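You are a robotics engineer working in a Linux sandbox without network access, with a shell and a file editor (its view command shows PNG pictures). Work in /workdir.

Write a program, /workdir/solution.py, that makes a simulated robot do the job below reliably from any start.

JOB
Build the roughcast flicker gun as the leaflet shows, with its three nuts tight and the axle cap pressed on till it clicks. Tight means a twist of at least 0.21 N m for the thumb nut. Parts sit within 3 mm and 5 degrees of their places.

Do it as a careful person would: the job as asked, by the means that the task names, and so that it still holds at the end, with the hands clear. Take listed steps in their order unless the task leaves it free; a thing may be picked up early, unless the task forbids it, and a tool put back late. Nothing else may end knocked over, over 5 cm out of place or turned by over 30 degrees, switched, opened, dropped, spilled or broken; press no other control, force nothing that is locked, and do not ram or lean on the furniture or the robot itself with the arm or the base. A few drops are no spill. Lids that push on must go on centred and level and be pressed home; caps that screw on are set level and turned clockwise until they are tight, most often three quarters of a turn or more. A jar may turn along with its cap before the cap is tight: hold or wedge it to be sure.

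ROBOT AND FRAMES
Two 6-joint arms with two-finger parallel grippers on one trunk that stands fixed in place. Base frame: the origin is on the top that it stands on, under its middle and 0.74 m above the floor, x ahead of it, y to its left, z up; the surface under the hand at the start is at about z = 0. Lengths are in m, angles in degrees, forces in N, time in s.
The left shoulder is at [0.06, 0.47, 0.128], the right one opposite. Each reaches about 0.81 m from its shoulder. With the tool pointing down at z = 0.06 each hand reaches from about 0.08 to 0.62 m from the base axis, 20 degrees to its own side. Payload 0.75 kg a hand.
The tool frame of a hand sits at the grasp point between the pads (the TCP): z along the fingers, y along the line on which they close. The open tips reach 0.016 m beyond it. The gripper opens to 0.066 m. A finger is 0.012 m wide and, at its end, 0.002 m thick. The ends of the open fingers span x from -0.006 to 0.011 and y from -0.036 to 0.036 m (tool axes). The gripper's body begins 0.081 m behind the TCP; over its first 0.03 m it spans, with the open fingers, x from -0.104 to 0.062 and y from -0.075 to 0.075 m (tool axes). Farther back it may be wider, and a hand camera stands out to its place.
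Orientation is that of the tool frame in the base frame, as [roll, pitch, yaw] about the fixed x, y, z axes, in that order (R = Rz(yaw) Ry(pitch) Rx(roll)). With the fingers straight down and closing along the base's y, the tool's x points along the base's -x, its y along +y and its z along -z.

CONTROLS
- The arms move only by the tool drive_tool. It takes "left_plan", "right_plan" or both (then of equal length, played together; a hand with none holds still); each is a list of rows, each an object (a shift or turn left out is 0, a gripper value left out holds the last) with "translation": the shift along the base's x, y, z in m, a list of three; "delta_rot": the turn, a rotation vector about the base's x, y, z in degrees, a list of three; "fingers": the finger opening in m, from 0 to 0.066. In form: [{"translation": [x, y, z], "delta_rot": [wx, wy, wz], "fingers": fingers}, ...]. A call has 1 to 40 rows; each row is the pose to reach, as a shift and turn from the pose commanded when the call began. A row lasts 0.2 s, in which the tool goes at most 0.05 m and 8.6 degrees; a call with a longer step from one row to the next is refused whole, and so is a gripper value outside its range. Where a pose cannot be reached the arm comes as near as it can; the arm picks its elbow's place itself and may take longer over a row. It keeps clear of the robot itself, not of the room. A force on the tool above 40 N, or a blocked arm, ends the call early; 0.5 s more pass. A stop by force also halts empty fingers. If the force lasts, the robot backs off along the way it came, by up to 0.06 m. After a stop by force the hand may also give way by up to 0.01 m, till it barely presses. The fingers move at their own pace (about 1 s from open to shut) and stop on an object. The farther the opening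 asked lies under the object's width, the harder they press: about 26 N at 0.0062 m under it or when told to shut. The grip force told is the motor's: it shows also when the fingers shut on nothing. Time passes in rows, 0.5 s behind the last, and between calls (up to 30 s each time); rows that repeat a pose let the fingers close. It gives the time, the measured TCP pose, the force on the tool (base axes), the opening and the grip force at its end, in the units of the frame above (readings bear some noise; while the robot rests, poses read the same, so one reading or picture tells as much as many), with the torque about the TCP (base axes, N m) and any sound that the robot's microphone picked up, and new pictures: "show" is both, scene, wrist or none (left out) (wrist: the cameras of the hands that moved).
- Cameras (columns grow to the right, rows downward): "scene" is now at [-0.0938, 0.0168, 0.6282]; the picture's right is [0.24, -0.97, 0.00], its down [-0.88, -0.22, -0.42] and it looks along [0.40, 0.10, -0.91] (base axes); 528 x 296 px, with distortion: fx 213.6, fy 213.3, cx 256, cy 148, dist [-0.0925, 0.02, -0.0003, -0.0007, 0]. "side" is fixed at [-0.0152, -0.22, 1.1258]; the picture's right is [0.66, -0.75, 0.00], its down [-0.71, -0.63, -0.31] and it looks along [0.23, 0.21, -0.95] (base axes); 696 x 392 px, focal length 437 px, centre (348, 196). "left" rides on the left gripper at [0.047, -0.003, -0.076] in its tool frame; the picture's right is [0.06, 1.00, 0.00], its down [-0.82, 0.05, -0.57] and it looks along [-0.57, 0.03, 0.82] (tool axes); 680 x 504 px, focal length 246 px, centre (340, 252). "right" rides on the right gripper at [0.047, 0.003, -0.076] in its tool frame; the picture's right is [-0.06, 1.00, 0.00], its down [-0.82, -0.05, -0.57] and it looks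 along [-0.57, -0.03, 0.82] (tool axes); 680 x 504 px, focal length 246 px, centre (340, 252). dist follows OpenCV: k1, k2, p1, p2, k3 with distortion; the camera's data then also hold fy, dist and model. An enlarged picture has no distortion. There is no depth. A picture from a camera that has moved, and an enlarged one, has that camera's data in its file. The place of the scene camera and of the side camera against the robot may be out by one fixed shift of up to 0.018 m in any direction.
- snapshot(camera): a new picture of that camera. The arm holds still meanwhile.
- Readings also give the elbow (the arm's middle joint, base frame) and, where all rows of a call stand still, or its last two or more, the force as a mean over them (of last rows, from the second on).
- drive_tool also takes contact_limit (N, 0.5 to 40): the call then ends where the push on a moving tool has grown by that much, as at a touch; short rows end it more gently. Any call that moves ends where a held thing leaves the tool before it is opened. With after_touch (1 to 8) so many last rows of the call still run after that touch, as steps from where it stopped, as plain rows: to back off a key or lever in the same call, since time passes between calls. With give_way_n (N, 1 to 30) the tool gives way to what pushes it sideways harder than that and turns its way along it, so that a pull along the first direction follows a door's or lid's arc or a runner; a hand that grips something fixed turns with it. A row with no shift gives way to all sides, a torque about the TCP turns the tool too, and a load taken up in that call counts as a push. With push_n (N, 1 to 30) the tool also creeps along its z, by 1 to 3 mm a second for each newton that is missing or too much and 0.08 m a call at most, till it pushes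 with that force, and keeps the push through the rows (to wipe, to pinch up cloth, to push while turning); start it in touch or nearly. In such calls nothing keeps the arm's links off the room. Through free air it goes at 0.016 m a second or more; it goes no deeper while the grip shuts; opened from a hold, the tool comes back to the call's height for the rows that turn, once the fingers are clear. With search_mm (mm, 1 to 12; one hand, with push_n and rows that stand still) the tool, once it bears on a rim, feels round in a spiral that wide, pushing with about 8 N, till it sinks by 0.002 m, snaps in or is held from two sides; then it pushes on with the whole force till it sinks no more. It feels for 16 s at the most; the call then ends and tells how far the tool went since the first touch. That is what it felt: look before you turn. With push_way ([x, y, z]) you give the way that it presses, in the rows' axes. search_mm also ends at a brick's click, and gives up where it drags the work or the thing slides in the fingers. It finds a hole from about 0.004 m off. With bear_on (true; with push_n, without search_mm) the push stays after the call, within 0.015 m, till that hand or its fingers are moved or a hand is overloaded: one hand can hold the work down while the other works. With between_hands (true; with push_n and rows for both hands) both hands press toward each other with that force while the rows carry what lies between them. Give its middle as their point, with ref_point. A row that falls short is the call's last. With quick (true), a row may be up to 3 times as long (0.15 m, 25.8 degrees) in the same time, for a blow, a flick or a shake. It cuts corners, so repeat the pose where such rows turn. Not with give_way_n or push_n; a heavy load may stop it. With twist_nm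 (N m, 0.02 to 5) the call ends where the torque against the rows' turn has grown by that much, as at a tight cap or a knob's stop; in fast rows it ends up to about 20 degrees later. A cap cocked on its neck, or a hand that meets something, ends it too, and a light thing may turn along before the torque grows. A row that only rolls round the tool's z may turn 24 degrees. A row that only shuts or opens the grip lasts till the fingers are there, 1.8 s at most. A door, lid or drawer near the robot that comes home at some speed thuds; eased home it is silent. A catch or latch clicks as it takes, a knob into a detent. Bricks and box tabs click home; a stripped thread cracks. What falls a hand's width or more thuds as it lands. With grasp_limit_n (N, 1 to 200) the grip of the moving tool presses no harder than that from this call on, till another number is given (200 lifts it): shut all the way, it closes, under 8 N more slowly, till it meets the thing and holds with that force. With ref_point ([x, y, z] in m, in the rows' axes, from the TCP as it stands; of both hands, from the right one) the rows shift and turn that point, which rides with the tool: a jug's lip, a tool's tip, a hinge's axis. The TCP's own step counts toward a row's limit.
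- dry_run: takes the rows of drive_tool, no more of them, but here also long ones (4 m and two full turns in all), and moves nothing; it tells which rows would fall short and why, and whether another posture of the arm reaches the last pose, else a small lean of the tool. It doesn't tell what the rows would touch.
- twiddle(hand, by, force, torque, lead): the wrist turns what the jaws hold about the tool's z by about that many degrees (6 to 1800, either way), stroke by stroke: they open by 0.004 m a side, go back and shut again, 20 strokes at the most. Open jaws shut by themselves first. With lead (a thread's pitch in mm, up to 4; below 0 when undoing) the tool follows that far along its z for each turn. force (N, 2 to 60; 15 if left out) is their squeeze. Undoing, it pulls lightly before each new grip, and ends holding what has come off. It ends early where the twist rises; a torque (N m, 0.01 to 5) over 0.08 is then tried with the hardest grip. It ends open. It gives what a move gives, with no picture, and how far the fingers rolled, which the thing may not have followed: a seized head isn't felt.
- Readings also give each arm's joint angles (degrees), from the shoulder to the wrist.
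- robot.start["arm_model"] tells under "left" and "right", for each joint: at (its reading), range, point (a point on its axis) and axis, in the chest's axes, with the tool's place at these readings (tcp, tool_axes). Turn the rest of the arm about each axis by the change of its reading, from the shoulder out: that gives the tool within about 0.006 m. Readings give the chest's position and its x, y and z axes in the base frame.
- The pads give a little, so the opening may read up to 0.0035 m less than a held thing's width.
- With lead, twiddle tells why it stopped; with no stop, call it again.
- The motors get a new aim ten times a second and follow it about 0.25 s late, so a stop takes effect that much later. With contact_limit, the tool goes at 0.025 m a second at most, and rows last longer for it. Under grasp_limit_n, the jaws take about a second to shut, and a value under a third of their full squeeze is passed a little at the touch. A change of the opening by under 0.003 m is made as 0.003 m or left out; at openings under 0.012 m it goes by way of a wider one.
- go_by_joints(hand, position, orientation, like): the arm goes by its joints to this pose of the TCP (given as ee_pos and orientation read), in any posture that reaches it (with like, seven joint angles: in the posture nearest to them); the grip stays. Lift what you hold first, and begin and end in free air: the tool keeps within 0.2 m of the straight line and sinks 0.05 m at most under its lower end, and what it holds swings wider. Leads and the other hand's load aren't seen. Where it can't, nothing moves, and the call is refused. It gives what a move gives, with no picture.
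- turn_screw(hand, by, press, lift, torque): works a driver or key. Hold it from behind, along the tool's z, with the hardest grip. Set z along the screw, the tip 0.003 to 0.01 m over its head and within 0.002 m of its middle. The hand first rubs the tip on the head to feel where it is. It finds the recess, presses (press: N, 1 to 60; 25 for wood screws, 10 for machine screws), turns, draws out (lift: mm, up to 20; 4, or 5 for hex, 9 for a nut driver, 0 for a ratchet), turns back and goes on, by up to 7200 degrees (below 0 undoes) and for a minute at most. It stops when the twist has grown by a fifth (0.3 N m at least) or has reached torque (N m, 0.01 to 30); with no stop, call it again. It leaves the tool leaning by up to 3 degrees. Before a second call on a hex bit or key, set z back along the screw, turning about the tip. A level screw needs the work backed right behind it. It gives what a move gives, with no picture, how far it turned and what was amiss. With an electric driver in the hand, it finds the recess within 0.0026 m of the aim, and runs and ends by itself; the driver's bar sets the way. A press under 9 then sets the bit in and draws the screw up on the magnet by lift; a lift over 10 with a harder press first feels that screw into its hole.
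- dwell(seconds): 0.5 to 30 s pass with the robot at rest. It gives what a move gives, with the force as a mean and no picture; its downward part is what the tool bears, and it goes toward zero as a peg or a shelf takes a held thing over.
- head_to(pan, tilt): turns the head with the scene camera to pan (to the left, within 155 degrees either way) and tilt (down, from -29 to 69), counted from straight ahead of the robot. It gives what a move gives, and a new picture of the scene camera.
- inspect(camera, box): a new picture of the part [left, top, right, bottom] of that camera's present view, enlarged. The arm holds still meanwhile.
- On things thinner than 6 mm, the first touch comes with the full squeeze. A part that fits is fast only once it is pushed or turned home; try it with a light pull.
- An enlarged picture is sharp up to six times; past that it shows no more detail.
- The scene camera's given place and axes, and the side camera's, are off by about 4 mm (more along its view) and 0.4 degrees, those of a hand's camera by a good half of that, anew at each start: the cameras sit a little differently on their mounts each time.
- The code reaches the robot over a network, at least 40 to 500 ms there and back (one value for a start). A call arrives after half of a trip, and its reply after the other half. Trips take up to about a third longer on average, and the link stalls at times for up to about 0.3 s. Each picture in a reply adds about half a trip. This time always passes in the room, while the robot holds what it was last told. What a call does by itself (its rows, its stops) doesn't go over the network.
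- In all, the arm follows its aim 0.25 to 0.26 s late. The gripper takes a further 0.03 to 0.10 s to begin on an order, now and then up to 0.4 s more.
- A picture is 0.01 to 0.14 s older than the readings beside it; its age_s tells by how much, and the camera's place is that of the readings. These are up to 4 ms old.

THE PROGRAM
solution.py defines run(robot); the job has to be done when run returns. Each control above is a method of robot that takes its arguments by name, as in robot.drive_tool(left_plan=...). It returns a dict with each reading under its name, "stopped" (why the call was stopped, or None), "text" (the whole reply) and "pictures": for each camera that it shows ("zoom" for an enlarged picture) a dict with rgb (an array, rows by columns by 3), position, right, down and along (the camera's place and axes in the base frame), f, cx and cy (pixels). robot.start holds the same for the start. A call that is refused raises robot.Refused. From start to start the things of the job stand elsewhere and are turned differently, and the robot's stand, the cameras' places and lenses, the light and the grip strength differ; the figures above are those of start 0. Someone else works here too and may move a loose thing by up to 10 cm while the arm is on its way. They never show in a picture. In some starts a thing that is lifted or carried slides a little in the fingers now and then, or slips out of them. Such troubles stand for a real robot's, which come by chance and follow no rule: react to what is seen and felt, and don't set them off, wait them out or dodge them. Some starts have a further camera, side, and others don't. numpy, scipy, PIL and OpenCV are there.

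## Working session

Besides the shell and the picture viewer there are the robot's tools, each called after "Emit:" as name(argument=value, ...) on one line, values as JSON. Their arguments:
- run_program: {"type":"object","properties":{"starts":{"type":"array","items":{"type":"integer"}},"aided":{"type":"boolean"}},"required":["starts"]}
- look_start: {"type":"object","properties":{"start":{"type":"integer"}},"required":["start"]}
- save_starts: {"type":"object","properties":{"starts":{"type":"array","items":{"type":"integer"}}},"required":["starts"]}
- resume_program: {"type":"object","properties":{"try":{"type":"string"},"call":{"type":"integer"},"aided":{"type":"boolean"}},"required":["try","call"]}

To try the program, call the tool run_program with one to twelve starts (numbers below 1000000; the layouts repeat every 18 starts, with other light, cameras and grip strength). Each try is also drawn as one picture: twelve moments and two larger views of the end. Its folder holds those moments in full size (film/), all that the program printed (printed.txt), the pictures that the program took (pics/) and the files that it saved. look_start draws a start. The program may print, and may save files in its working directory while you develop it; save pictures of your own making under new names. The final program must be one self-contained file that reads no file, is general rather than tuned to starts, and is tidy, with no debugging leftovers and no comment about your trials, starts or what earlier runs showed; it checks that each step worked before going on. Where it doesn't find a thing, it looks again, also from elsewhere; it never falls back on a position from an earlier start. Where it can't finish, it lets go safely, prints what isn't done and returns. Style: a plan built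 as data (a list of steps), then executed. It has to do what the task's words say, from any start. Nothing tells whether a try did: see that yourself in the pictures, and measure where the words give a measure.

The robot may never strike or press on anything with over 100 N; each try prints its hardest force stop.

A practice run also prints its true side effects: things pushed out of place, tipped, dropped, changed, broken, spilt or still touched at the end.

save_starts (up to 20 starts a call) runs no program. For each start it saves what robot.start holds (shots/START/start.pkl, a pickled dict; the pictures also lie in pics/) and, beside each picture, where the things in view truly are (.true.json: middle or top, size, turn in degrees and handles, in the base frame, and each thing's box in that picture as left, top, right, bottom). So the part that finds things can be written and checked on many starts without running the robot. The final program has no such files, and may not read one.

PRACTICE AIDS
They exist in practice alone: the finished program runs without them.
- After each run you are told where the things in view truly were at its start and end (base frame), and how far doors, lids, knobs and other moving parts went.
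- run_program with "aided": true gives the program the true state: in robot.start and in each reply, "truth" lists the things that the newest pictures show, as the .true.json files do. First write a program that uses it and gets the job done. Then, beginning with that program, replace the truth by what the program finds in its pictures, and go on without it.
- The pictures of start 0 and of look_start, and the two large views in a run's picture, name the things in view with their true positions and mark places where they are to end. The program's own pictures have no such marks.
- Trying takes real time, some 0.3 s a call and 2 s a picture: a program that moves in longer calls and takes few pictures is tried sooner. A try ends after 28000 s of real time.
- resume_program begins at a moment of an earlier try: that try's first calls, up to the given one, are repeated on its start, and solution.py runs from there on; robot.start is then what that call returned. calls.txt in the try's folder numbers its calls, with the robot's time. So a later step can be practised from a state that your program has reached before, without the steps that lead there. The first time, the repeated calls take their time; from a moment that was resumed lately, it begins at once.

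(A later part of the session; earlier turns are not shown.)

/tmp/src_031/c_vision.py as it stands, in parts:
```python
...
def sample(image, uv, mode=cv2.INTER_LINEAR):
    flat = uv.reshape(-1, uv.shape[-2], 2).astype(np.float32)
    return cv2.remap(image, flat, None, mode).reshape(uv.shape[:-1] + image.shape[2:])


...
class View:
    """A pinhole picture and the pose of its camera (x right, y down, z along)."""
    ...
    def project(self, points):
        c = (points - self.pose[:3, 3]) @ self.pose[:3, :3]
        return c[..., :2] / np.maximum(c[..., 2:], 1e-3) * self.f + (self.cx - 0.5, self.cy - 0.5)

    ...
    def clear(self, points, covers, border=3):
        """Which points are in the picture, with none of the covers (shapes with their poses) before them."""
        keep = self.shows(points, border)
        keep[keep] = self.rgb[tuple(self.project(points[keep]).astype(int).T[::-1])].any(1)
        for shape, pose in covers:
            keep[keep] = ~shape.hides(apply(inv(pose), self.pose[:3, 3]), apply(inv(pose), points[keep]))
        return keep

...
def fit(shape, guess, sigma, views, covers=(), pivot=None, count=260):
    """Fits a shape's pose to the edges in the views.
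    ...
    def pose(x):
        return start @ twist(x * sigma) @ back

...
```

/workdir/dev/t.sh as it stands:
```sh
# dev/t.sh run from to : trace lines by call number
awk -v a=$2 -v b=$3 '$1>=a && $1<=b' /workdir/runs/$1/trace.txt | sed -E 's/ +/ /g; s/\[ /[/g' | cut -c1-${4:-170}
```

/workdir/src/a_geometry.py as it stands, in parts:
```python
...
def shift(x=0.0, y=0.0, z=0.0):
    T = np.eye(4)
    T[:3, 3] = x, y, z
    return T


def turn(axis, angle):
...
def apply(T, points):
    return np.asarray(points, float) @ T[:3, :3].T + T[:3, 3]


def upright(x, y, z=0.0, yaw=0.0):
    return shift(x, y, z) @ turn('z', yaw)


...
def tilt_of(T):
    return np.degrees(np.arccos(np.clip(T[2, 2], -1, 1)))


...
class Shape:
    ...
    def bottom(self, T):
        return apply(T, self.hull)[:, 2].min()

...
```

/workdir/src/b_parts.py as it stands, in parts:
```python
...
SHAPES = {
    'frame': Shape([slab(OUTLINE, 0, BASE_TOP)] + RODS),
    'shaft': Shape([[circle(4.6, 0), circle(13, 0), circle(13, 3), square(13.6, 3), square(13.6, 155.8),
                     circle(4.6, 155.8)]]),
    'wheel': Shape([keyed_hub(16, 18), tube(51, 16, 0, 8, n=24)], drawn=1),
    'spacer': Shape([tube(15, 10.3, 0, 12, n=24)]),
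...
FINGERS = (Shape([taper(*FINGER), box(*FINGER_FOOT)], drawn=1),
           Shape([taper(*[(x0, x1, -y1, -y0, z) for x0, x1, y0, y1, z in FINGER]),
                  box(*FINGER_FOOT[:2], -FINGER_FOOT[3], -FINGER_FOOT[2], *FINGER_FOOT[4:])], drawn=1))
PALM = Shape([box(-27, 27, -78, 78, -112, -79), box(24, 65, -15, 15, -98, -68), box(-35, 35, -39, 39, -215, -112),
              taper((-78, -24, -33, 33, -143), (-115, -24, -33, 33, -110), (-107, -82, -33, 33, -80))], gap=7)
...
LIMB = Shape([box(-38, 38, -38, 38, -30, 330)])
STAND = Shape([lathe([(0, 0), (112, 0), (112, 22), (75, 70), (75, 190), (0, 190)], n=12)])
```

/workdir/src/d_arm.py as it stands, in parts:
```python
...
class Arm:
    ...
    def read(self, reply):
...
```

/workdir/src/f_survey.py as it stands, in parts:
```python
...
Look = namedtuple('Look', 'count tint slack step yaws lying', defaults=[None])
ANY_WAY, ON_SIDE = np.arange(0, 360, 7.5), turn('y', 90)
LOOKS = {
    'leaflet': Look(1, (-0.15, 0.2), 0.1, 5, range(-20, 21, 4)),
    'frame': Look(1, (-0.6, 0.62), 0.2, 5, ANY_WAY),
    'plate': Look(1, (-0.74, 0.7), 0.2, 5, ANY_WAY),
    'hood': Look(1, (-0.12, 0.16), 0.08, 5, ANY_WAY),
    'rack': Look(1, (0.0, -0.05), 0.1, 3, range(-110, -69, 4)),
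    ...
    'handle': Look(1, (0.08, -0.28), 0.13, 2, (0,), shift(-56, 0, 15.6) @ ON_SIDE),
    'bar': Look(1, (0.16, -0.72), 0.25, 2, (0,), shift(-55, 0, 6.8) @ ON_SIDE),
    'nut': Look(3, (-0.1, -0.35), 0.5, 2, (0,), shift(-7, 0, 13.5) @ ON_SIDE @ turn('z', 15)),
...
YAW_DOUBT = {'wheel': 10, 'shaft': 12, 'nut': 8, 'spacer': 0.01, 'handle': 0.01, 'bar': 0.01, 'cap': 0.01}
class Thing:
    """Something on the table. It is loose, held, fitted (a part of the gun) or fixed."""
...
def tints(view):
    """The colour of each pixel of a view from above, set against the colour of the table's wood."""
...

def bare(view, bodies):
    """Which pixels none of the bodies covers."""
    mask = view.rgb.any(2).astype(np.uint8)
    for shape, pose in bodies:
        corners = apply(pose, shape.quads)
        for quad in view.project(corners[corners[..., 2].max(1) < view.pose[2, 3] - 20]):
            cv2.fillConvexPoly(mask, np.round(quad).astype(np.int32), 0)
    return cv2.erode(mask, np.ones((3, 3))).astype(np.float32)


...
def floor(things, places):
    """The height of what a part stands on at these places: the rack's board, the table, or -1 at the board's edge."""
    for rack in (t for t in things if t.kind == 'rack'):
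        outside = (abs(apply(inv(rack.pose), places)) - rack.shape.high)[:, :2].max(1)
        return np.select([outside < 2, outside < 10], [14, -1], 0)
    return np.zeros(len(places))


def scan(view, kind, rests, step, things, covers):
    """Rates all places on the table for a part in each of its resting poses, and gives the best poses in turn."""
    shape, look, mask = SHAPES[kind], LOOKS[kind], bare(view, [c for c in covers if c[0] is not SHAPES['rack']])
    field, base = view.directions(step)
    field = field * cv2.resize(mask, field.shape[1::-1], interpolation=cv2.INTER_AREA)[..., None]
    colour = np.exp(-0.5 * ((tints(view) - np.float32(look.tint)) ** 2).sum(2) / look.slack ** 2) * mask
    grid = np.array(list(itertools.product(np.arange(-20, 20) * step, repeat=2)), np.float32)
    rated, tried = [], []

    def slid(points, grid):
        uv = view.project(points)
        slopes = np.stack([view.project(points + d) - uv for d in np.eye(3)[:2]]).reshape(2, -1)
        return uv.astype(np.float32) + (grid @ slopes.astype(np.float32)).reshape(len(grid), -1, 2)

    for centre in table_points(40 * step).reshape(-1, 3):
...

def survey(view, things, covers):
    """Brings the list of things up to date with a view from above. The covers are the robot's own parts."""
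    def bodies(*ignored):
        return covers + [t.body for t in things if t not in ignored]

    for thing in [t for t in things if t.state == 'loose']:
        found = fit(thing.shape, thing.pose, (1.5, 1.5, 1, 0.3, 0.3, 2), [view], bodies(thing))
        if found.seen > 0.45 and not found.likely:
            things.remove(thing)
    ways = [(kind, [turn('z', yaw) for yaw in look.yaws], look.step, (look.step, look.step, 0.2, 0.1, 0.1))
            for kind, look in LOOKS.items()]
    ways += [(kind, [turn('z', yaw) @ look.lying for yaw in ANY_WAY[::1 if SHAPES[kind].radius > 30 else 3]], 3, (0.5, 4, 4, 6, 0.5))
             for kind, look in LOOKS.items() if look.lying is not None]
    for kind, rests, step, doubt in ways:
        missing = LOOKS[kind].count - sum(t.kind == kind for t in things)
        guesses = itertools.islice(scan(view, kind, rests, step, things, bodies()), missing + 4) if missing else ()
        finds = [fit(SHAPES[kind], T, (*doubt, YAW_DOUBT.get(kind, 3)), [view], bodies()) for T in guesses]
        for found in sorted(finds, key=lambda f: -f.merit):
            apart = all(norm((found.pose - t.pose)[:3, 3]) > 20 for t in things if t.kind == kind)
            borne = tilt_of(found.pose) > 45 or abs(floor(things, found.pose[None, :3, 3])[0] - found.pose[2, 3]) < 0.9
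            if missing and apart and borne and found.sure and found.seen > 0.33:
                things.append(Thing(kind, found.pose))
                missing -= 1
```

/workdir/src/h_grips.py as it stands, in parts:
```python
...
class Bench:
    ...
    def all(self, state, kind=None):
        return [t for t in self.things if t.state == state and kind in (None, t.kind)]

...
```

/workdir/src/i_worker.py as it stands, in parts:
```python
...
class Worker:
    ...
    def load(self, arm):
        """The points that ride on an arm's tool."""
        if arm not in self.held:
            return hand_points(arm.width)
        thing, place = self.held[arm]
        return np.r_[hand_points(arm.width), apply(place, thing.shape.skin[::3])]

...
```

View /tmp/m.png

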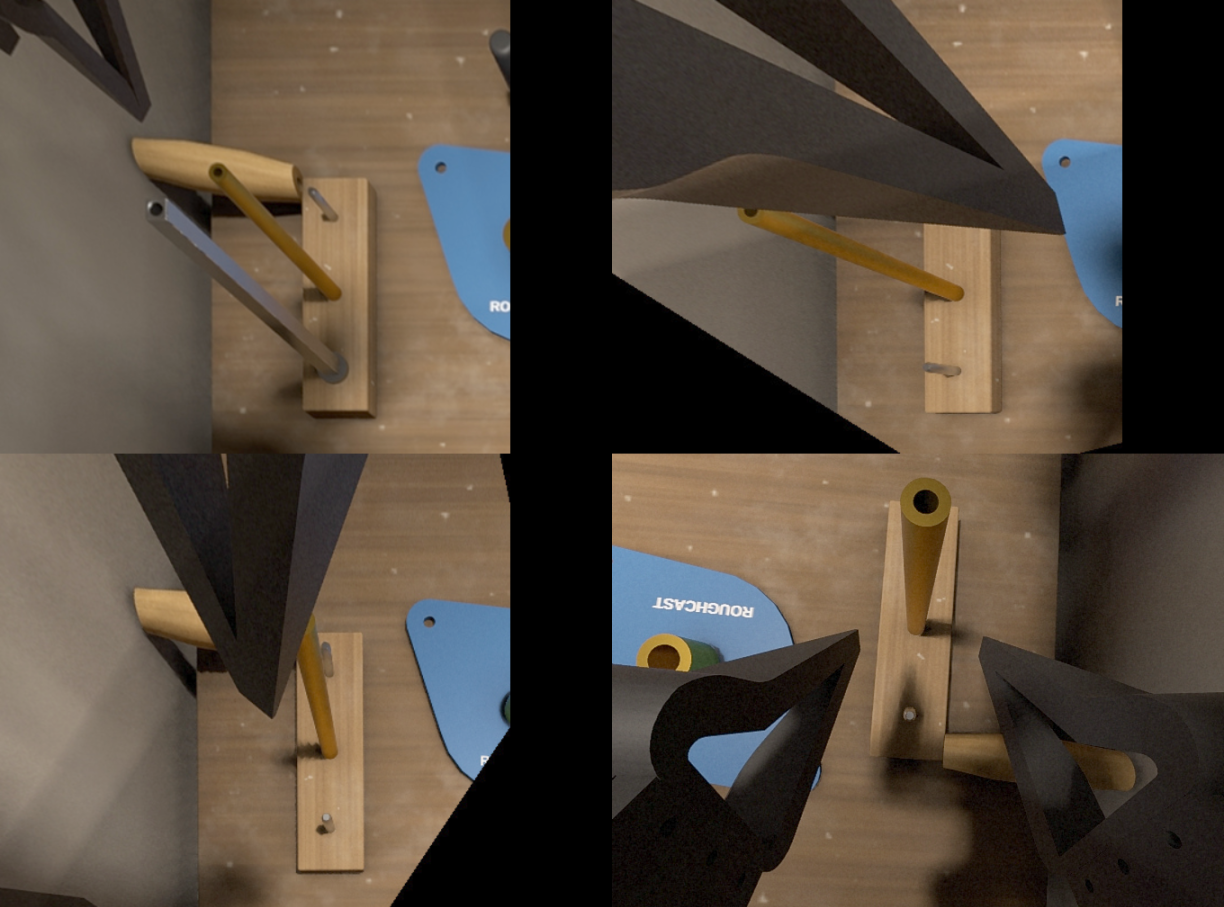

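```bash
cd /workdir && python3 - <<'E'
import json,glob
for s in range(18):
    o={}
    for f in glob.glob(f'shots/{s}/pics/*.true.json'):
        d=json.load(open(f))
        for t in (d if isinstance(d,list) else d.get('things',d)):
            n=t.get('name')
            if any(k in n for k in('handle','bar','shaft')) or t.get('tilt'): o[n]=t
    print(s,{k.split()[-1]:([round(x*1000) for x in v['centre']],v.get('tilt')) for k,v in o.items()})
E
cat src/c_vision.py
```

```text
0 {'shaft': ([265, 460, 92], 0), 'bar': ([330, 460, 70], 0), 'handle': ([378, 436, 70], 0)}
1 {'shaft': ([315, 460, 92], 0), 'bar': ([380, 460, 70], 0), 'handle': ([356, 526, 56], 0)}
2 {'shaft': ([315, 460, 92], 0), 'bar': ([380, 460, 70], 0), 'handle': ([427, 540, 56], 0)}
3 {'shaft': ([315, 460, 92], 0), 'bar': ([380, 460, 70], 0), 'handle': ([373, 503, 56], 0)}
4 {'shaft': ([315, 460, 92], 0), 'bar': ([380, 460, 70], 0), 'handle': ([573, 292, 56], 0)}
5 {'shaft': ([315, 460, 92], 0), 'bar': ([380, 460, 70], 0), 'handle': ([301, 353, 56], 0)}
6 {'shaft': ([315, 460, 92], 0), 'bar': ([380, 460, 70], 0), 'handle': ([259, 511, 56], 0)}
7 {'shaft': ([265, 460, 92], 0), 'bar': ([330, 460, 70], 0), 'handle': ([193, 442, 56], 0)}
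8 {'shaft': ([315, 460, 92], 0), 'bar': ([380, 460, 70], 0), 'handle': ([304, 551, 56], 0)}
9 {'shaft': ([315, 560, 92], 0), 'bar': ([380, 560, 70], 0), 'handle': ([285, 635, 56], 0)}
10 {'shaft': ([315, 460, 92], 0), 'bar': ([380, 460, 70], 0), 'handle': ([382, 519, 56], 0)}
11 {'shaft': ([315, 560, 92], 0), 'bar': ([380, 560, 70], 0), 'handle': ([322, 646, 56], 0)}
12 {'shaft': ([315, 560, 92], 0), 'bar': ([380, 560, 70], 0), 'handle': ([236, 559, 56], 0)}
13 {'shaft': ([315, 460, 92], 0), 'bar': ([380, 460, 70], 0), 'handle': ([471, 542, 29], 78)}
14 {'shaft': ([315, 460, 92], 0), 'bar': ([380, 460, 70], 0), 'handle': ([478, 449, 70], 0)}
15 {'shaft': ([315, 460, 92], 0), 'bar': ([380, 460, 70], 0), 'handle': ([563, 360, 56], 0)}
16 {'shaft': ([315, 460, 92], 0), 'bar': ([380, 460, 70], 0), 'handle': ([531, 483, 56], 0)}
17 {'shaft': ([315, 460, 92], 0), 'bar': ([380, 460, 70], 0), 'handle': ([341, 534, 56], 0)}
# ---------------------------------------------------------------- vision

TABLE = (-60, 840), (-680, 840)


class Fit(namedtuple('Fit', 'pose score firm seen spread')):
    @property
    def merit(self):
        return self.score + self.firm

    @property
    def sure(self):
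        return self.merit > 1.02

    @property
    def likely(self):
        return self.merit > 0.85


def best_of(*fits):
    return max(fits, key=lambda found: found.merit)


def sample(image, uv, mode=cv2.INTER_LINEAR):
    flat = uv.reshape(-1, uv.shape[-2], 2).astype(np.float32)
    return cv2.remap(image, flat, None, mode).reshape(uv.shape[:-1] + image.shape[2:])


def meet(pose, rays, z=0.0):
    rays = rays @ pose[:3, :3].T
    return pose[:3, 3] + rays * ((z - pose[2, 3]) / np.minimum(rays[:, 2:], -1e-3))


class View:
    """A pinhole picture and the pose of its camera (x right, y down, z along)."""

    def __init__(self, rgb, pose, f, cx, cy):
        self.rgb, self.pose, self.f, self.cx, self.cy = rgb, pose, f, cx, cy
        self.size = np.array(rgb.shape[1::-1])
        self.cache = {}

    def moved(self, T):
        view = View(self.rgb, T @ self.pose, self.f, self.cx, self.cy)
        view.cache = self.cache
        return view

    def project(self, points):
        c = (points - self.pose[:3, 3]) @ self.pose[:3, :3]
        return c[..., :2] / np.maximum(c[..., 2:], 1e-3) * self.f + (self.cx - 0.5, self.cy - 0.5)

    def rays(self, uv):
        """Directions through pixels, in the camera's frame."""
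        return np.c_[(uv - (self.cx - 0.5, self.cy - 0.5)) / self.f, np.ones(len(uv))]

    def ground(self, uv, z=0.0):
        """Where the rays through pixels meet a level plane."""
        return meet(self.pose, self.rays(uv), z)

    def shows(self, points, border=3):
        uv = self.project(points)
        return ((uv > border) & (uv < self.size - 1 - border)).all(-1)

    def clear(self, points, covers, border=3):
        """Which points are in the picture, with none of the covers (shapes with their poses) before them."""
        keep = self.shows(points, border)
        keep[keep] = self.rgb[tuple(self.project(points[keep]).astype(int).T[::-1])].any(1)
        for shape, pose in covers:
            keep[keep] = ~shape.hides(apply(inv(pose), self.pose[:3, 3]), apply(inv(pose), points[keep]))
        return keep

    def grain(self, point):
        """Millimetres a pixel at a point."""
        return max(apply(inv(self.pose), point)[2], 30) / self.f

    def gradients(self, step=1):
        """Doubled-angle colour gradients and the energy to set them against, at 1/step of the size."""
        if ('gradients', step) not in self.cache:
            image = self.rgb.astype(np.float32)
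            if step > 1:
                image = cv2.resize(image, None, fx=1 / step, fy=1 / step, interpolation=cv2.INTER_AREA)
            image = cv2.GaussianBlur(image, (0, 0), 0.8)
            gx, gy = cv2.Scharr(image, -1, 1, 0, scale=1 / 32), cv2.Scharr(image, -1, 0, 1, scale=1 / 32)
            add = np.ones((1, 3), np.float32)
            xx, yy, xy = (cv2.transform(a, add) for a in (gx * gx, gy * gy, gx * gy))
            energy, light = xx + yy, cv2.transform(image, add / 3)
            noise = np.median(energy[::4, ::4][light[::4, ::4] > 0])
            floor = 2 * noise + (0.03 * light) ** 2 + 0.5
            self.cache['gradients', step] = cv2.merge([xx - yy, 2 * xy, floor, energy])
        return self.cache['gradients', step]

    def directions(self, step):
        """Edge directions regardless of contrast, spread over about `step` pixels."""
        if ('directions', step) not in self.cache:
            base = max(step // 2, 1)
            g = self.gradients(base)
            field = g[..., :2] / (g[..., 2] + cv2.GaussianBlur(g[..., 3], (0, 0), 1.5))[..., None]
            self.cache['directions', step] = cv2.GaussianBlur(field, (0, 0), 0.6 * step / base), base
        return self.cache['directions', step]

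    def contour(self, shape, T, covers, gap):
        """The edge points of a shape that this view shows, about `gap` pixels apart, in the shape's frame."""
        eye = self.pose[:3, 3]
        points, ways = shape.contour(apply(inv(T), eye), gap * self.grain(apply(T, shape.middle)))
        keep = self.clear(apply(T, points), covers)
        return points[keep], ways[keep]

    def normals(self, T, points, ways):
        uv = self.project(apply(T, points))
        return uv, unit(self.project(apply(T, points + 0.05 * ways)) - uv)[:, ::-1] * (1, -1)

    def peaks(self, uv, normals, span):
        """Offsets and weights of the edges that cross each point's normal."""
        offsets = np.arange(-span - 1, span + 2)
        g = sample(self.gradients(), uv[:, None] + offsets[:, None] * normals[:, None], cv2.INTER_CUBIC)
        along = np.sqrt(np.maximum((g[..., :2] * doubled(normals)[:, None]).sum(2), 0))
        a, b, c = along[:, :-2], along[:, 1:-1], along[:, 2:]
        peak = (b > a) & (b >= c)
        place = offsets[1:-1] + np.where(peak, 0.5 * (a - c) / np.minimum(a - 2 * b + c, -1e-6), 0)
        against = abs(g[:, 1:-1, 3]) + abs(g[:, 1:-1, 2]) + 0.05 * along.max(1, keepdims=True) ** 2 + 1e-6
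        return place, peak * np.minimum(b * b / against, 1) ** 2


def table_points(gap):
    x, y = np.meshgrid(*[np.arange(high - gap / 2, low, -gap) for low, high in TABLE], indexing='ij')
    return np.stack([x, y, 0 * x], -1)


def from_above(views):
    """Joins views from one place into one that looks straight down from there, with 1 mm a pixel on the table."""
    eye, ground = views[0].pose[:3, 3], table_points(1)
    total, weight = np.zeros(ground.shape, np.float32), np.zeros(ground.shape[:2], np.float32)
    for view in views:
        uv = view.project(ground)
        share = np.clip(np.minimum(uv, view.size - 1 - uv).min(-1) - 1, 0, 12).astype(np.float32)
        total += sample(view.rgb, uv, cv2.INTER_CUBIC) * share[..., None]
        weight += share
    return View((total / np.maximum(weight, 1e-3)[..., None]).astype(np.uint8), shift(*eye) @ turn('z', -90) @ turn('x', 180),
                eye[2], TABLE[1][1] - eye[1], TABLE[0][1] - eye[0])


def doubled(normals):
    return np.c_[normals[:, 0] ** 2 - normals[:, 1] ** 2, 2 * normals[:, 0] * normals[:, 1]]


def fit(shape, guess, sigma, views, covers=(), pivot=None, count=260):
    """Fits a shape's pose to the edges in the views.

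    sigma is the doubt in the guess: shifts along and turns about the shape's axes, at the pivot.
    The score is the share of the expected edges that were found, `firm` that share among the edges of the
    worst direction, and `seen` the share in sight.
    """
    sigma = np.asarray(sigma, float)
    at = shift(*(shape.middle if pivot is None else pivot))
    start, back = guess @ at, inv(at)

    def pose(x):
        return start @ twist(x * sigma) @ back

    def edges(x, count):
        found, share, T = [], 0, pose(x)
        for view in views:
            grain = view.grain(apply(T, shape.middle))
            whole = len(shape.contour(apply(inv(T), view.pose[:3, 3]), shape.radius / 8)[0]) * shape.radius / 8 / grain
            gap = max(min(whole, 4000) / count, 1.5)
            points, ways = view.contour(shape, T, covers, gap)
            if len(points) >= 8:
                found.append((view, points, ways))
                share = max(share, len(points) * gap / whole)
        return found, share

    def linear(x, found):
        for view, points, ways in found:
            uv, normals = view.normals(pose(x), points, ways)
            slopes = np.stack([view.project(apply(pose(x + d), points)) - uv for d in np.eye(6) * 0.01], 2) / 0.01
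            yield view, uv, normals, slopes, (slopes * normals[:, :, None]).sum(1)

    def search(x, reach):
        """The best cells of a grid over the region x + reach * [-1, 1]^6, and the region of one cell."""
        rows = list(linear(x, found))
        across = np.concatenate([r[4] for r in rows]) @ reach
        _, size, axes = np.linalg.svd(across / np.sqrt(len(across)), full_matrices=False)
        step = 1
        while np.prod(2 * np.round(size / step) + 1) > 2500:
            step *= 2
        counts = np.round(size / step)
        cell = reach @ axes.T / np.maximum(size / step, 1)
        grid = np.stack(np.meshgrid(*[np.arange(-n, n + 1) for n in counts]), -1).reshape(-1, 6) @ cell.T
        score = 0
        for view, uv, normals, slopes, _ in rows:
            field, base = view.directions(min(step, 16))
            moved = (uv + 0.5 + (grid @ slopes.reshape(-1, 6).T).reshape(len(grid), -1, 2)) / base - 0.5
            score = score + sample(field, moved).reshape(len(grid), -1) @ doubled(normals).ravel()
        score = score / len(across) - 0.002 / np.sqrt(step) * ((x + grid) ** 2).sum(1)
        return x + grid[score.argmax()], 1.5 * cell, step

    def refine(x, spans):
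        for span in spans:
            rows = list(linear(x, found))
            place, weight = map(np.concatenate, zip(*[r[0].peaks(r[1], r[2], span) for r in rows]))
            across, index, d = np.concatenate([r[4] for r in rows]), np.arange(len(place)), np.zeros(6)
            trust = min(1, 60 / len(place))
            for width in np.geomspace(span / 2, max(span / 5, 0.7), 5):
                miss = place - (across @ d)[:, None]
                w = weight * np.exp(-0.5 * (miss / width) ** 2)
                k = w.argmax(1)
                w, miss = w[index, k], miss[index, k]
                info = across.T * (w * trust / width ** 2) @ across + np.eye(6)
                d += np.linalg.solve(info, across.T @ (w * trust / width ** 2 * miss) - x - d)
            x = x + d
        miss = place - (across @ d)[:, None]
        met = (np.sqrt(weight) * np.exp(-0.5 * (miss / 1.2) ** 2)).max(1)
        facing = (np.concatenate([r[2] for r in rows]) @ polar(1, np.arange(0, 180, 5)).T) ** 4
        return x, met.mean(), (met @ facing / (facing.sum(0) + 1e-6)).min(), info

    x, reach = np.zeros(6), 2.5 * np.eye(6)
    for _ in range(6):
        found, share = edges(x, count // 2)
        if not found:
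            return Fit(guess, 0.0, 0.0, 0.0, sigma)
        x, reach, step = search(x, reach)
        if step <= 2:
            break
    found, share = edges(x, count)
    if not found:
        return Fit(guess, 0.0, 0.0, 0.0, sigma)
    x, score, firm, info = refine(x, (7, 4, 3))
    return Fit(pose(x), score, firm, share, np.sqrt(np.diag(inv(info))) * sigma)


def wood_grain(rgb, valid):
    """The fine texture of a picture, and where it has the colour that most of it has."""
    light = np.log(rgb.astype(np.float32).mean(2) + 8)
    soft = np.log(cv2.GaussianBlur(rgb.astype(np.float32), (0, 0), 1.5) + 4)
    hue = soft[..., ::2] - soft[..., 1:2]
    valid = valid & (light > np.log(30))
    wood = valid & (norm(hue - np.median(hue[valid], 0), axis=2) < 0.2) if valid.any() else valid
    return cv2.GaussianBlur(light, (0, 0), 0.9) - cv2.GaussianBlur(light, (0, 0), 3), wood.astype(np.float32)


def match_table(view, overview, half=18):
    """Pairs of rays, of a hand's view and of the overview, that meet on the table top."""
    if 'grain' not in overview.cache:
        overview.cache['grain'] = wood_grain(overview.rgb, overview.rgb.any(2))
    texture, bare = overview.cache['grain']
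    centre = overview.project(view.ground(np.array([[view.cx, 0.75 * view.cy]]))[0])
    low, high = np.maximum(centre - 260, 0).astype(int), np.minimum(centre + 260, overview.size).astype(int)
    if (high - low).min() < 100:
        return None
    pixels = np.stack(np.meshgrid(*map(np.arange, low, high)), -1)
    ground = overview.ground(pixels.reshape(-1, 2)).reshape(pixels.shape[:2] + (3,))
    steep = unit(view.pose[:3, 3] - ground)[..., 2] > 0.6
    for reach, stride, slack in ((55, 20, 5), (9, 20, 1.5), (3, 14, 0.8)):
        uv = view.project(ground)
        mine, wood = wood_grain(sample(view.rgb, uv, cv2.INTER_CUBIC), view.shows(ground) & steep)
        wood, pairs = cv2.blur(wood, (2 * half + 5,) * 2), []
        for i, j in itertools.product(*[range(half, n - half, stride) for n in mine.shape]):
            corner = np.maximum(pixels[i, j] - half - reach, 0)
            window = texture[corner[1]:pixels[i, j, 1] + half + reach + 1, corner[0]:pixels[i, j, 0] + half + reach + 1]
            if wood[i, j] < 0.95:
                continue
            likeness = cv2.matchTemplate(window, mine[i - half:i + half + 1, j - half:j + half + 1], cv2.TM_CCOEFF_NORMED)
            _, best, _, (u, v) = cv2.minMaxLoc(likeness)
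            found = corner + half + (u, v)
            if best > 0.4 and 0 < u < likeness.shape[1] - 1 and 0 < v < likeness.shape[0] - 1 and bare[found[1], found[0]]:
                a, b = np.array([likeness[v, u - 1], likeness[v - 1, u]]), np.array([likeness[v, u + 1], likeness[v + 1, u]])
                pairs.append((uv[i, j], ground[i, j, :2], found + 0.5 * (a - b) / np.minimum(a - 2 * best + b, -1e-6)))
        if len(pairs) < 12:
            return None
        own, here, there = map(np.array, zip(*pairs))
        target = overview.ground(there)[:, :2]
        good = cv2.findHomography(here, target, cv2.RANSAC, slack)[1].ravel() > 0
        if good.sum() < 12:
            return None
        rays, pose = view.rays(own[good]), view.pose
        x = least_squares(lambda x: np.r_[(meet(pose @ twist(x), rays)[:, :2] - target[good]).ravel(), x / 10],
                          np.zeros(6), loss='soft_l1').x
        view = view.moved(pose @ twist(x) @ inv(pose))
    return rays, overview.rays(there[good])
```

```bash
cd /workdir && python3 - <<'E'
import re
p='src/f_survey.py'; s=open(p).read()
old=s[s.index("    ways += [(kind, [turn('z', yaw) @ look.lying"):s.index("    for kind, rests, step, doubt in ways:")]
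new='''    for slant, (kind, look) in itertools.product((0, 12, 26), LOOKS.items()):
        long = SHAPES[kind].radius > 30
        if look.lying is not None and (long or not slant):
            rest = shift(z=-SHAPES[kind].bottom(turn('y', slant) @ look.lying)) @ turn('y', slant) @ look.lying
            ways.append((kind, [turn('z', yaw) @ rest for yaw in ANY_WAY[::1 if long else 3]], 3,
                         (3, 4, 4, 6, 4) if slant else (0.5, 4, 4, 6, 0.5)))
'''
s=s.replace(old,new)
open(p,'w').write(s)
E
cat > /tmp/col.py <<'E'
exec(open('/workdir/dev/look.py').read())
S=dict(SHAPES,f0=FINGERS[0],f1=FINGERS[1],palm=PALM,limb=LIMB,stand=STAND)
def load(path):
    d=pickle.load(open(path,'rb')); b,*r=d['view']; v=View(cv2.imdecode(b,1),*r)
    things=[]
    for k,T,st in d['things']: t=Thing(k,T); t.state=st; things.append(t)
    return v,things,[(S[k],T) for k,T in d['covers']]
def col(v,t,others):
    look=LOOKS[t.kind]; P=apply(t.pose,t.shape.dots); P=P[v.clear(P,others)]
    if not len(P): return -1
    return np.exp(-0.5*((sample(tints(v),v.project(P)[None])[0]-look.tint)**2).sum(1)/look.slack**2).mean()
if __name__=='__main__':
  for path in sys.argv[1:]:
    v,things,covers=load(path); old=list(things); t0=time.time(); survey(v,things,covers)
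    print(path[5:20],path[-14:-11],'%.0fs'%(time.time()-t0),' '.join('%s%s %.2f'%(t.kind[:3],'<%.0f %.0f %.0f t%.0f>'%(*apply(t.pose,t.shape.middle),tilt_of(t.pose)) if t.fallen else '',col(v,t,covers+[u.body for u in things if u is not t])) for t in things if t not in old))
E
(python3 /tmp/col.py runs/035_start31/sights/{001,061,077}_survey.pkl runs/035_start3[0234]/sights/001_survey.pkl > /tmp/o1 &  python3 /tmp/col.py runs/035_start{35,44}/sights/001_survey.pkl runs/031_start*/sights/001_survey.pkl > /tmp/o2; wait; cat /tmp/o1 /tmp/o2); grep -n "dots" src/a_geometry.py
```

```text
035_start31/sig 001 47s lea 0.72 fra 0.76 pla 0.83 hoo 0.55 rac 0.78 cra 0.55 whe 0.72 whe 0.65 whe 0.65 whe 0.70 spa 0.63 spa 0.64 spa 0.53 sha 0.56 bar 0.29 nut 0.69 nut 0.49 nut 0.46 cap 0.56 han<475 551 24 t103> 0.77
035_start31/sig 061 14s han<586 206 29 t128> 0.09
035_start31/sig 077 4s han<482 562 16 t90> 0.72
035_start30/sig 001 32s lea 0.64 fra 0.74 pla 0.81 hoo 0.55 rac 0.77 cra 0.49 whe 0.68 whe 0.71 whe 0.65 whe 0.74 spa 0.78 spa 0.73 spa 0.72 sha 0.49 han 0.62 bar 0.26 nut 0.68 nut 0.93 nut 0.80 cap 0.65
035_start32/sig 001 30s lea 0.44 fra 0.78 pla 0.82 hoo 0.55 rac 0.70 cra 0.58 whe 0.59 whe 0.62 whe 0.57 whe 0.59 spa 0.51 spa 0.58 spa 0.55 sha 0.41 han 0.76 bar 0.24 nut 0.48 nut 0.90 nut 0.90 cap 0.53
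035_start33/sig 001 29s lea 0.56 fra 0.79 pla 0.84 hoo 0.70 rac 0.77 cra 0.47 whe 0.62 whe 0.70 whe 0.46 whe 0.72 spa 0.62 spa 0.30 spa 0.19 sha 0.50 han 0.79 bar 0.24 nut 0.69 nut 0.40 nut 0.42 cap 0.66
035_start34/sig 001 26s lea 0.63 fra 0.78 pla 0.82 hoo 0.64 rac 0.77 cra 0.53 whe 0.73 whe 0.69 whe 0.76 whe 0.66 spa 0.74 spa 0.64 spa 0.63 sha 0.49 han 0.79 bar 0.25 nut 0.55 nut 0.51 nut 0.76 cap 0.58
035_start35/sig 001 30s lea 0.47 fra 0.76 pla 0.81 hoo 0.54 rac 0.74 cra 0.52 whe 0.69 whe 0.67 whe 0.64 whe 0.74 spa 0.59 spa 0.61 spa 0.63 sha 0.48 han 0.69 bar 0.26 nut 0.49 nut 0.72 nut 0.77 cap 0.66
035_start44/sig 001 29s lea 0.29 fra 0.78 pla 0.82 hoo 0.63 rac 0.77 cra 0.44 whe 0.73 whe 0.62 whe 0.63 whe 0.65 spa 0.36 spa 0.68 spa 0.36 sha 0.51 han 0.65 bar 0.27 nut 0.69 nut 0.41 nut 0.89 cap 0.59
031_start24/sig 001 31s lea 0.61 fra 0.77 pla 0.81 hoo 0.71 rac 0.75 cra 0.51 whe 0.62 whe 0.75 whe 0.87 whe 0.70 spa 0.69 spa 0.61 spa 0.65 sha 0.42 han 0.41 bar 0.25 nut 0.56 nut 0.87 nut 0.96 cap 0.59
031_start25/sig 001 35s lea 0.46 fra 0.80 pla 0.83 hoo 0.64 rac 0.68 cra 0.51 whe 0.69 whe 0.72 whe 0.61 whe 0.61 spa 0.73 spa 0.56 spa 0.57 sha 0.47 han 0.64 bar 0.26 nut 0.48 nut 0.94 nut 0.42
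031_start26/sig 001 29s lea 0.50 fra 0.79 pla 0.82 hoo 0.65 rac 0.75 cra 0.45 whe 0.74 whe 0.61 whe 0.61 whe 0.62 spa 0.65 spa 0.66 spa 0.62 sha 0.45 han 0.62 bar 0.27 nut 0.81 nut 0.45 nut 0.95 cap 0.61
031_start27/sig 001 25s lea 0.73 fra 0.76 pla 0.83 hoo 0.62 rac 0.79 cra 0.52 whe 0.70 whe 0.79 whe 0.55 whe 0.36 spa 0.68 spa 0.80 spa 0.32 sha 0.45 han 0.77 bar 0.36 nut 0.86 nut 0.62 nut 0.73 cap 0.62
031_start28/sig 001 25s lea 0.69 fra 0.81 pla 0.74 hoo 0.64 rac 0.78 cra 0.55 whe 0.74 whe 0.65 whe 0.64 whe 0.72 spa 0.76 spa 0.45 spa 0.33 sha 0.72 han 0.87 bar 0.20 nut 0.44 nut 0.50 nut 0.45 cap 0.60
031_start29/sig 001 21s lea 0.57 fra 0.75 pla 0.83 hoo 0.72 rac 0.76 cra 0.54 whe 0.71 whe 0.74 whe 0.83 whe 0.72 spa 0.54 spa 0.65 spa 0.69 sha 0.46 han 0.71 bar 0.30 nut 0.58 nut 0.70 nut 0.78 cap 0.57
155:        self.dots = (faces * np.random.default_rng(0).dirichlet((3, 3, 3, 3), 40)[..., None]).sum(1)
```

```bash
cd /workdir && cat > /tmp/col2.py <<'E'
exec(open('/tmp/col.py').read().split("if __name__")[0])
import gzip
res={}
for run in sorted(glob.glob('runs/03[15]_start*')):
    v,_,covers=load(run+'/sights/001_survey.pkl')
    try: d=pickle.load(gzip.open(run+'/state_s0.pkl'))
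    except Exception as e: continue
    things=[Thing(t['kind'],t['pose']) for t in d['things']]
    for t in things:
        if t.kind in('bar','spacer','handle','shaft','rack','nut'):
            P=apply(t.pose,t.shape.dots); P=P[v.clear(P,covers+[u.body for u in things if u is not t])]
            res.setdefault(t.kind,[]).append(np.median(sample(tints(v),v.project(P)[None])[0],0))
for k,r in res.items(): print(k,LOOKS[k].tint,np.median(r,0),np.std(r,0))
v,things,covers=load('runs/035_start31/sights/061_survey.pkl')
T=shift(430.1,446.6,30)@turn('z',174.6)@turn('y',90)
print(col(v,Thing('handle',T),covers+[u.body for u in things if u.kind!='rack']))
E
python3 /tmp/col2.py
```

```text
rack (0.0, -0.05) [ 0.02 -0.09] [0.   0.01]
spacer (-0.17, 0.18) [-0.19  0.22] [0.03 0.05]
shaft (-0.03, 0.05) [-0.03  0.14] [0.03 0.07]
handle (0.08, -0.28) [ 0.07 -0.29] [0.03 0.05]
bar (0.16, -0.72) [ 0.22 -1.16] [0.02 0.09]
nut (-0.1, -0.35) [-0.19 -0.29] [0.13 0.46]
0.2715289884638212
```

```bash
cd /workdir && python3 - <<'E'
p='src/f_survey.py'; s=open(p).read()
s=s.replace("'bar': Look(1, (0.16, -0.72), 0.25,","'bar': Look(1, (0.2, -1.0), 0.35,")
s=s.replace('''def bare(view, bodies):''','''def likeness(view, kind):
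    """How well each pixel of a view from above has the colour of a kind of part, from 0 to 1."""
    return np.exp(-0.5 * ((tints(view) - np.float32(LOOKS[kind].tint)) ** 2).sum(2) / LOOKS[kind].slack ** 2)


def bare(view, bodies):''')
s=s.replace('''    shape, look, mask = SHAPES[kind], LOOKS[kind], bare(''','''    shape, mask = SHAPES[kind], bare(''')
s=s.replace('''    colour = np.exp(-0.5 * ((tints(view) - np.float32(look.tint)) ** 2).sum(2) / look.slack ** 2) * mask
''','''    colour = likeness(view, kind) * mask
''')
a=s.index("def survey(view, things, covers):")
s=s[:a]+'''def resting_ways():
    """How parts are sought: standing, then lying, then leaning. Gives the kind, its poses, the scan's step and the doubt."""
    for kind, look in LOOKS.items():
        yield kind, [turn('z', yaw) for yaw in look.yaws], look.step, (look.step, look.step, 0.2, 0.1, 0.1, YAW_DOUBT.get(kind, 3))
    for slant, (kind, look) in itertools.product((0, 12, 26), LOOKS.items()):
        long = SHAPES[kind].radius > 30
        if look.lying is not None and (long or not slant):
            rest = turn('y', slant) @ look.lying
            rests = [upright(0, 0, -SHAPES[kind].bottom(rest), yaw) @ rest for yaw in ANY_WAY[::1 if long else 3]]
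            yield kind, rests, 3, (*((3, 4, 4, 6, 4) if slant else (0.5, 4, 4, 6, 0.5)), YAW_DOUBT.get(kind, 3))


def survey(view, things, covers):
    """Brings the list of things up to date with a view from above. The covers are the robot's own parts."""
    def bodies(*ignored):
        return covers + [t.body for t in things if t not in ignored]

    def plausible(thing):
        dots = apply(thing.pose, thing.shape.dots)
        dots = dots[view.clear(dots, bodies())]
        colour = sample(likeness(view, thing.kind), view.project(dots)[None]).mean() if len(dots) else 0
        alone = all(norm((thing.pose - t.pose)[:3, 3]) > 20 for t in things if t.kind == thing.kind)
        if thing.fallen:
            return alone and colour > (0.35 if thing.shape.radius > 30 else 0.12)
        return alone and colour > 0.08 and abs(floor(things, thing.pose[None, :3, 3])[0] - thing.pose[2, 3]) < 0.9

    for thing in [t for t in things if t.state == 'loose']:
        found = fit(thing.shape, thing.pose, (1.5, 1.5, 1, 0.3, 0.3, 2), [view], bodies(thing))
        if found.seen > 0.45 and not found.likely:
            things.remove(thing)
    for kind, rests, step, doubt in resting_ways():
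        missing = LOOKS[kind].count - sum(t.kind == kind for t in things)
        guesses = itertools.islice(scan(view, kind, rests, step, things, bodies()), missing + 4) if missing else ()
        for found in sorted([fit(SHAPES[kind], T, doubt, [view], bodies()) for T in guesses], key=lambda f: -f.merit):
            if missing and found.sure and found.seen > 0.33 and plausible(Thing(kind, found.pose)):
                things.append(Thing(kind, found.pose))
                missing -= 1
'''
open(p,'w').write(s)
E
grep -n "likeness" src/*.py | cut -c1-120; (python3 /tmp/col.py runs/035_start31/sights/{001,061,077}_survey.pkl runs/035_start3[03]/sights/001_survey.pkl > /tmp/o1 &  python3 /tmp/col.py runs/035_start44/sights/001_survey.pkl runs/031_start2[478]/sights/001_survey.pkl > /tmp/o2; wait; cat /tmp/o1 /tmp/o2)
```

```text
src/c_vision.py:261:            likeness = cv2.matchTemplate(window, mine[i - half:i + half + 1, j - half:j + half + 1],
src/c_vision.py:262:            _, best, _, (u, v) = cv2.minMaxLoc(likeness)
src/c_vision.py:264:            if best > 0.4 and 0 < u < likeness.shape[1] - 1 and 0 < v < likeness.shape[0] - 1 and ba
src/c_vision.py:265:                a, b = np.array([likeness[v, u - 1], likeness[v - 1, u]]), np.array([likeness[v, u +
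src/f_survey.py:61:def likeness(view, kind):
src/f_survey.py:99:    colour = likeness(view, kind) * mask
src/f_survey.py:146:        colour = sample(likeness(view, thing.kind), view.project(dots)[None]).mean() if len(dots) el
035_start31/sig 001 38s lea 0.72 fra 0.76 pla 0.83 hoo 0.55 rac 0.78 cra 0.55 whe 0.72 whe 0.65 whe 0.65 whe 0.70 spa 0.63 spa 0.64 spa 0.53 sha 0.56 bar 0.60 nut 0.69 nut 0.49 nut 0.46 cap 0.56 han<475 551 24 t103> 0.77
035_start31/sig 061 11s 
035_start31/sig 077 3s han<482 562 16 t90> 0.72
035_start30/sig 001 28s lea 0.64 fra 0.74 pla 0.81 hoo 0.55 rac 0.77 cra 0.49 whe 0.68 whe 0.71 whe 0.65 whe 0.74 spa 0.78 spa 0.73 spa 0.72 sha 0.49 han 0.62 bar 0.59 nut 0.68 nut 0.93 nut 0.80 cap 0.65
035_start33/sig 001 29s lea 0.56 fra 0.79 pla 0.84 hoo 0.70 rac 0.77 cra 0.47 whe 0.62 whe 0.70 whe 0.46 whe 0.72 spa 0.62 spa 0.30 spa 0.19 sha 0.50 han 0.79 bar 0.56 nut 0.69 nut 0.40 nut 0.42 cap 0.66
035_start44/sig 001 29s lea 0.29 fra 0.78 pla 0.82 hoo 0.63 rac 0.77 cra 0.44 whe 0.73 whe 0.62 whe 0.63 whe 0.65 spa 0.36 spa 0.68 spa 0.36 sha 0.51 han 0.65 bar 0.56 nut 0.69 nut 0.41 nut 0.89 cap 0.59
031_start24/sig 001 26s lea 0.61 fra 0.77 pla 0.81 hoo 0.71 rac 0.75 cra 0.51 whe 0.62 whe 0.75 whe 0.87 whe 0.70 spa 0.69 spa 0.61 spa 0.65 sha 0.42 han 0.41 bar 0.54 nut 0.56 nut 0.87 nut 0.96 cap 0.59
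031_start27/sig 001 24s lea 0.73 fra 0.76 pla 0.83 hoo 0.62 rac 0.79 cra 0.52 whe 0.70 whe 0.79 whe 0.55 whe 0.36 spa 0.68 spa 0.80 spa 0.32 sha 0.45 han 0.77 bar 0.64 nut 0.86 nut 0.62 nut 0.73 cap 0.62
031_start28/sig 001 29s lea 0.69 fra 0.81 pla 0.74 hoo 0.64 rac 0.78 cra 0.55 whe 0.74 whe 0.65 whe 0.64 whe 0.72 spa 0.76 spa 0.45 spa 0.33 sha 0.72 han 0.87 bar 0.42 nut 0.44 nut 0.50 nut 0.45 cap 0.60
```

```bash
cd /workdir && for s in 32 33 34 44; do echo "== $s"; grep -B7 "slid out" runs/035_start$s/trace.txt | sed -E 's/ +/ /g; s/\[ /[/g' | cut -c1-130; done
```

```text
== 32
642 1279s stroke 109.73 0.10 25.80 [-0.7 -0.7 2. ] False
643 1281s stroke 164.66 0.14 25.40 [4.9 -8.7 7.5] False
648 1288s sight#108 nut <419.8 9.9 121.5 y15.2 t0.0> d [0.1 -0. -1. -0. -0. -15.4] m 0.74/0.72 seen 0.93
649 1292s regrip [0.06 -1.06 -0.58] 7.05
651 1297s stroke -110.30 0.13 25.80 [-4.7 3.6 0.2] False
652 1301s stroke -55.32 0.25 25.60 [-0.1 -2.9 9. ] False
653 1305s stroke -0.07 0.20 12.00 [-10.8 12.7 1.9] False
655 1308s TROUBLE tighten the second nut the nut slid out of the fingers
658 1316s sight#109 plate <362.1 32.6 116.8 y-99.3 t0.0> d [-1.3 13.5 -0.2 -0. 0. -7.3] m 0.80/0.74 seen 0.77
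674 1316s survey#110 gone new missing []
682 1344s sight#111 nut <429.5 2.0 121.0 y-167.7 t0.1> d [0.4 -0.3 -0.5 -0.1 -0.1 -11. ] m 0.75/0.73 seen 0.92
683 1347s regrip [0.76 -1.59 -0.54] 10.21
685 1354s stroke -110.22 0.17 25.40 [-6.9 7.1 0.1] False
686 1356s stroke -70.02 0.01 13.20 [4.8 -6.4 6.1] True
688 1360s TROUBLE tighten the second nut the nut slid out of the fingers
== 33
478 929s regrip [-1.37 -1.76 -0.34] 0.03
480 934s stroke -110.25 0.13 27.10 [0.7 -2.1 4.3] False
481 936s stroke -55.54 0.11 27.10 [0.4 -1.3 0.2] False
482 938s stroke -0.21 0.10 26.90 [-0.2 1. 0.2] False
483 940s stroke 54.52 0.12 25.40 [-1.5 1.9 0.8] False
484 943s stroke 109.35 0.22 25.40 [-2. 0.3 0.2] False
485 946s stroke 164.79 0.07 14.90 [4.7 -3.4 1.5] False
487 949s TROUBLE tighten the first nut the nut slid out of the fingers
== 34
773 1291s regrip [1.23 -0.99 0.4 ] 0.20
775 1297s stroke -110.29 0.19 25.50 [2.9 2.8 5.3] False
776 1299s stroke -55.48 0.17 25.50 [0.8 0.3 3.8] False
777 1302s stroke -0.37 0.14 25.50 [2.6 3.1 6.5] False
778 1306s stroke 54.77 0.21 25.90 [1.1 0. 2. ] False
779 1308s stroke 109.43 0.22 23.70 [0.3 6.6 0. ] False
780 1311s stroke 164.81 -0.02 0.00 [-1.4 -2.7 -1.4] True
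782 1314s TROUBLE tighten the third nut the nut slid out of the fingers
== 44
708 1307s regrip [-0.46 -0.7 1.29] 0.21
710 1314s stroke -110.02 0.11 25.50 [-1.3 -1.3 2.5] False
711 1316s stroke -55.28 0.16 25.50 [0.7 0.3 0.5] False
712 1318s stroke -0.53 0.25 25.50 [4. 4.8 3.1] False
713 1321s stroke 54.42 0.23 26.30 [3.2 2. 3.4] False
714 1325s stroke 109.87 0.19 25.50 [2.7 3.6 2.1] False
715 1328s stroke 155.02 -0.00 22.40 [-0.6 -1.4 -1.2] True
717 1331s TROUBLE tighten the third nut the nut slid out of the fingers
```

```bash
cd /workdir && sed -i 's/\blikeness(view/colouring(view/' src/f_survey.py && cat > dev/nuts.py <<'E'
import sys,re
for run in sys.argv[1:]:
    line=''
    for l in open(run+'/trace.txt'):
        w=l.split()
        if len(w)<3: continue
        if w[2].startswith('sight') and w[3]=='nut': z=w[6]
        if w[2]=='regrip': line+=' |%s:'%z
        if w[2]=='stroke': line+=' %s%s%s'%(w[4].lstrip('0'),'' if abs(float(w[5])-26)<1.6 else '(w%s)'%w[5][:2],'!' if w[-1]=='True' else '')
        if w[2]=='tighten': line+=' t'+w[3].lstrip('0')
        if w[2]=='TROUBLE' and line: line+=' XX'
        if w[2]=='STATE' and line:
            parts=line.split('|'); print(run[-2:],w[3],len(parts)-1,'|'.join(parts[-(3+2*line.count('XX')):])); line=''
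E
python3 dev/nuts.py runs/035_start*
```

```text
30 s15 9 121.5: .08 .07 .11 .09 .07 .11 |120.6: .20 .29 |120.7: t.37 t.36 t.39 t.43 t.58
30 s17 8 122.9: .09 .10 .11 .18 .11 .07 |121.8: .11 .11 .09 .09 .26 |121.1: t.20 t.28 t.32 t.38 t.43 t.47
30 s19 8 122.8: .07 .12 .08 .09 .10 .11 |121.7: .11 .32 |121.4: t.15 t.05 t.07 t.30 t.34 t.37 t.41 t.42 t.44
32 s15 10 121.8: .09 .14 .11 .20 .18 .26 |120.6: -0.06! |120.6: t-0.01 t.22 t.42 t.46 t.53
32 s17 16 122.5: |122.5: .14 .15 .11 .12 .10 .14 |121.5: .13 .25 .20(w12) XX |121.0: .17 .01(w13)! XX |120.9: |120.9: .31 |120.9: t.44 t.42 t.40 t.36 t.31 t.22 t.10 t.10 t.10 t.19 t.35 t.49 t.50
32 s19 8 122.7: .08 .11 .12 .12 .13 .11 |121.4: .15 .14 .17 .28 |121.1: t.50 t.53
33 s15 9 124.1: .12 |123.0: .13 .07 .06 .11 .13 .08 |121.8: .13 .11 .10 .12 .22 .07(w14) XX |121.2: .01(w24)! |120.9: t.13 t.07 t.26 t.47 t.51
33 s17 9 122.6: .08 .09 .15 .15 .09 .09 |121.5: -0.24(w24)! |121.6: t.53 t.54
33 s19 12 121.6: t.31 t.23 t-0.01 t.24 t.07 t.28 t.32 t.28 t.31 t.21 t.30 t.21 t.24 t.25 |121.5: -0.11! |121.3: t.19 t.15 t.35 t.44 t.60
34 s15 13 121.7: |121.7: .09 .09 .07 .06 .25 |121.4: t.18 t.38 t.48 t.50
34 s17 25 121.3: |121.3: |121.3: t.03 t.22 t.21 t.29 t.52 t.57
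34 s19 11 121.9: .19 .17 .14 .21 .22(w23) -0.02(w0.)! XX |121.2: |121.2: |121.2: .27 |121.0: t.50 t.58
35 s15 16 121.0: |121.0: -0.13! |121.0: t.41 t.54
35 s17 10 121.4: |121.4: |121.4: t.24 t.28 t.33 t.40 t.47
35 s19 13 121.7: t.26 t.27 t.28 t.29 t.25 t.29 t.25 t.30 t.31 t.34 t.28 t.33 t.37 t.34 |121.4: .31 |121.5: t.03 t.28 t.39 t.40 t.41 t.43 t.47
44 s15 9 121.4: .08 .09 .08 .10 .19 .44(w23) |120.5: |120.5: t.32 t.21 t.03 t.12 t.24 t.33 t.44 t.50
44 s17 14 122.9: .11 .15 .10 .17 .13 .09 |121.8: .15 .17 .11 .19 .16 .32 |120.7: t.31 t.25 t.17 t.12 t.05 t.24 t.27 t.46 t.50
44 s19 10 123.0: .12 .13 .12 .14 .17 .12 |122.0: .11 .16 .25 .23 .19 -0.00(w22)! XX |121.3: -0.09! |121.3: |121.3: t.08 t.10 t.24 t.41 t.42 t.42
```

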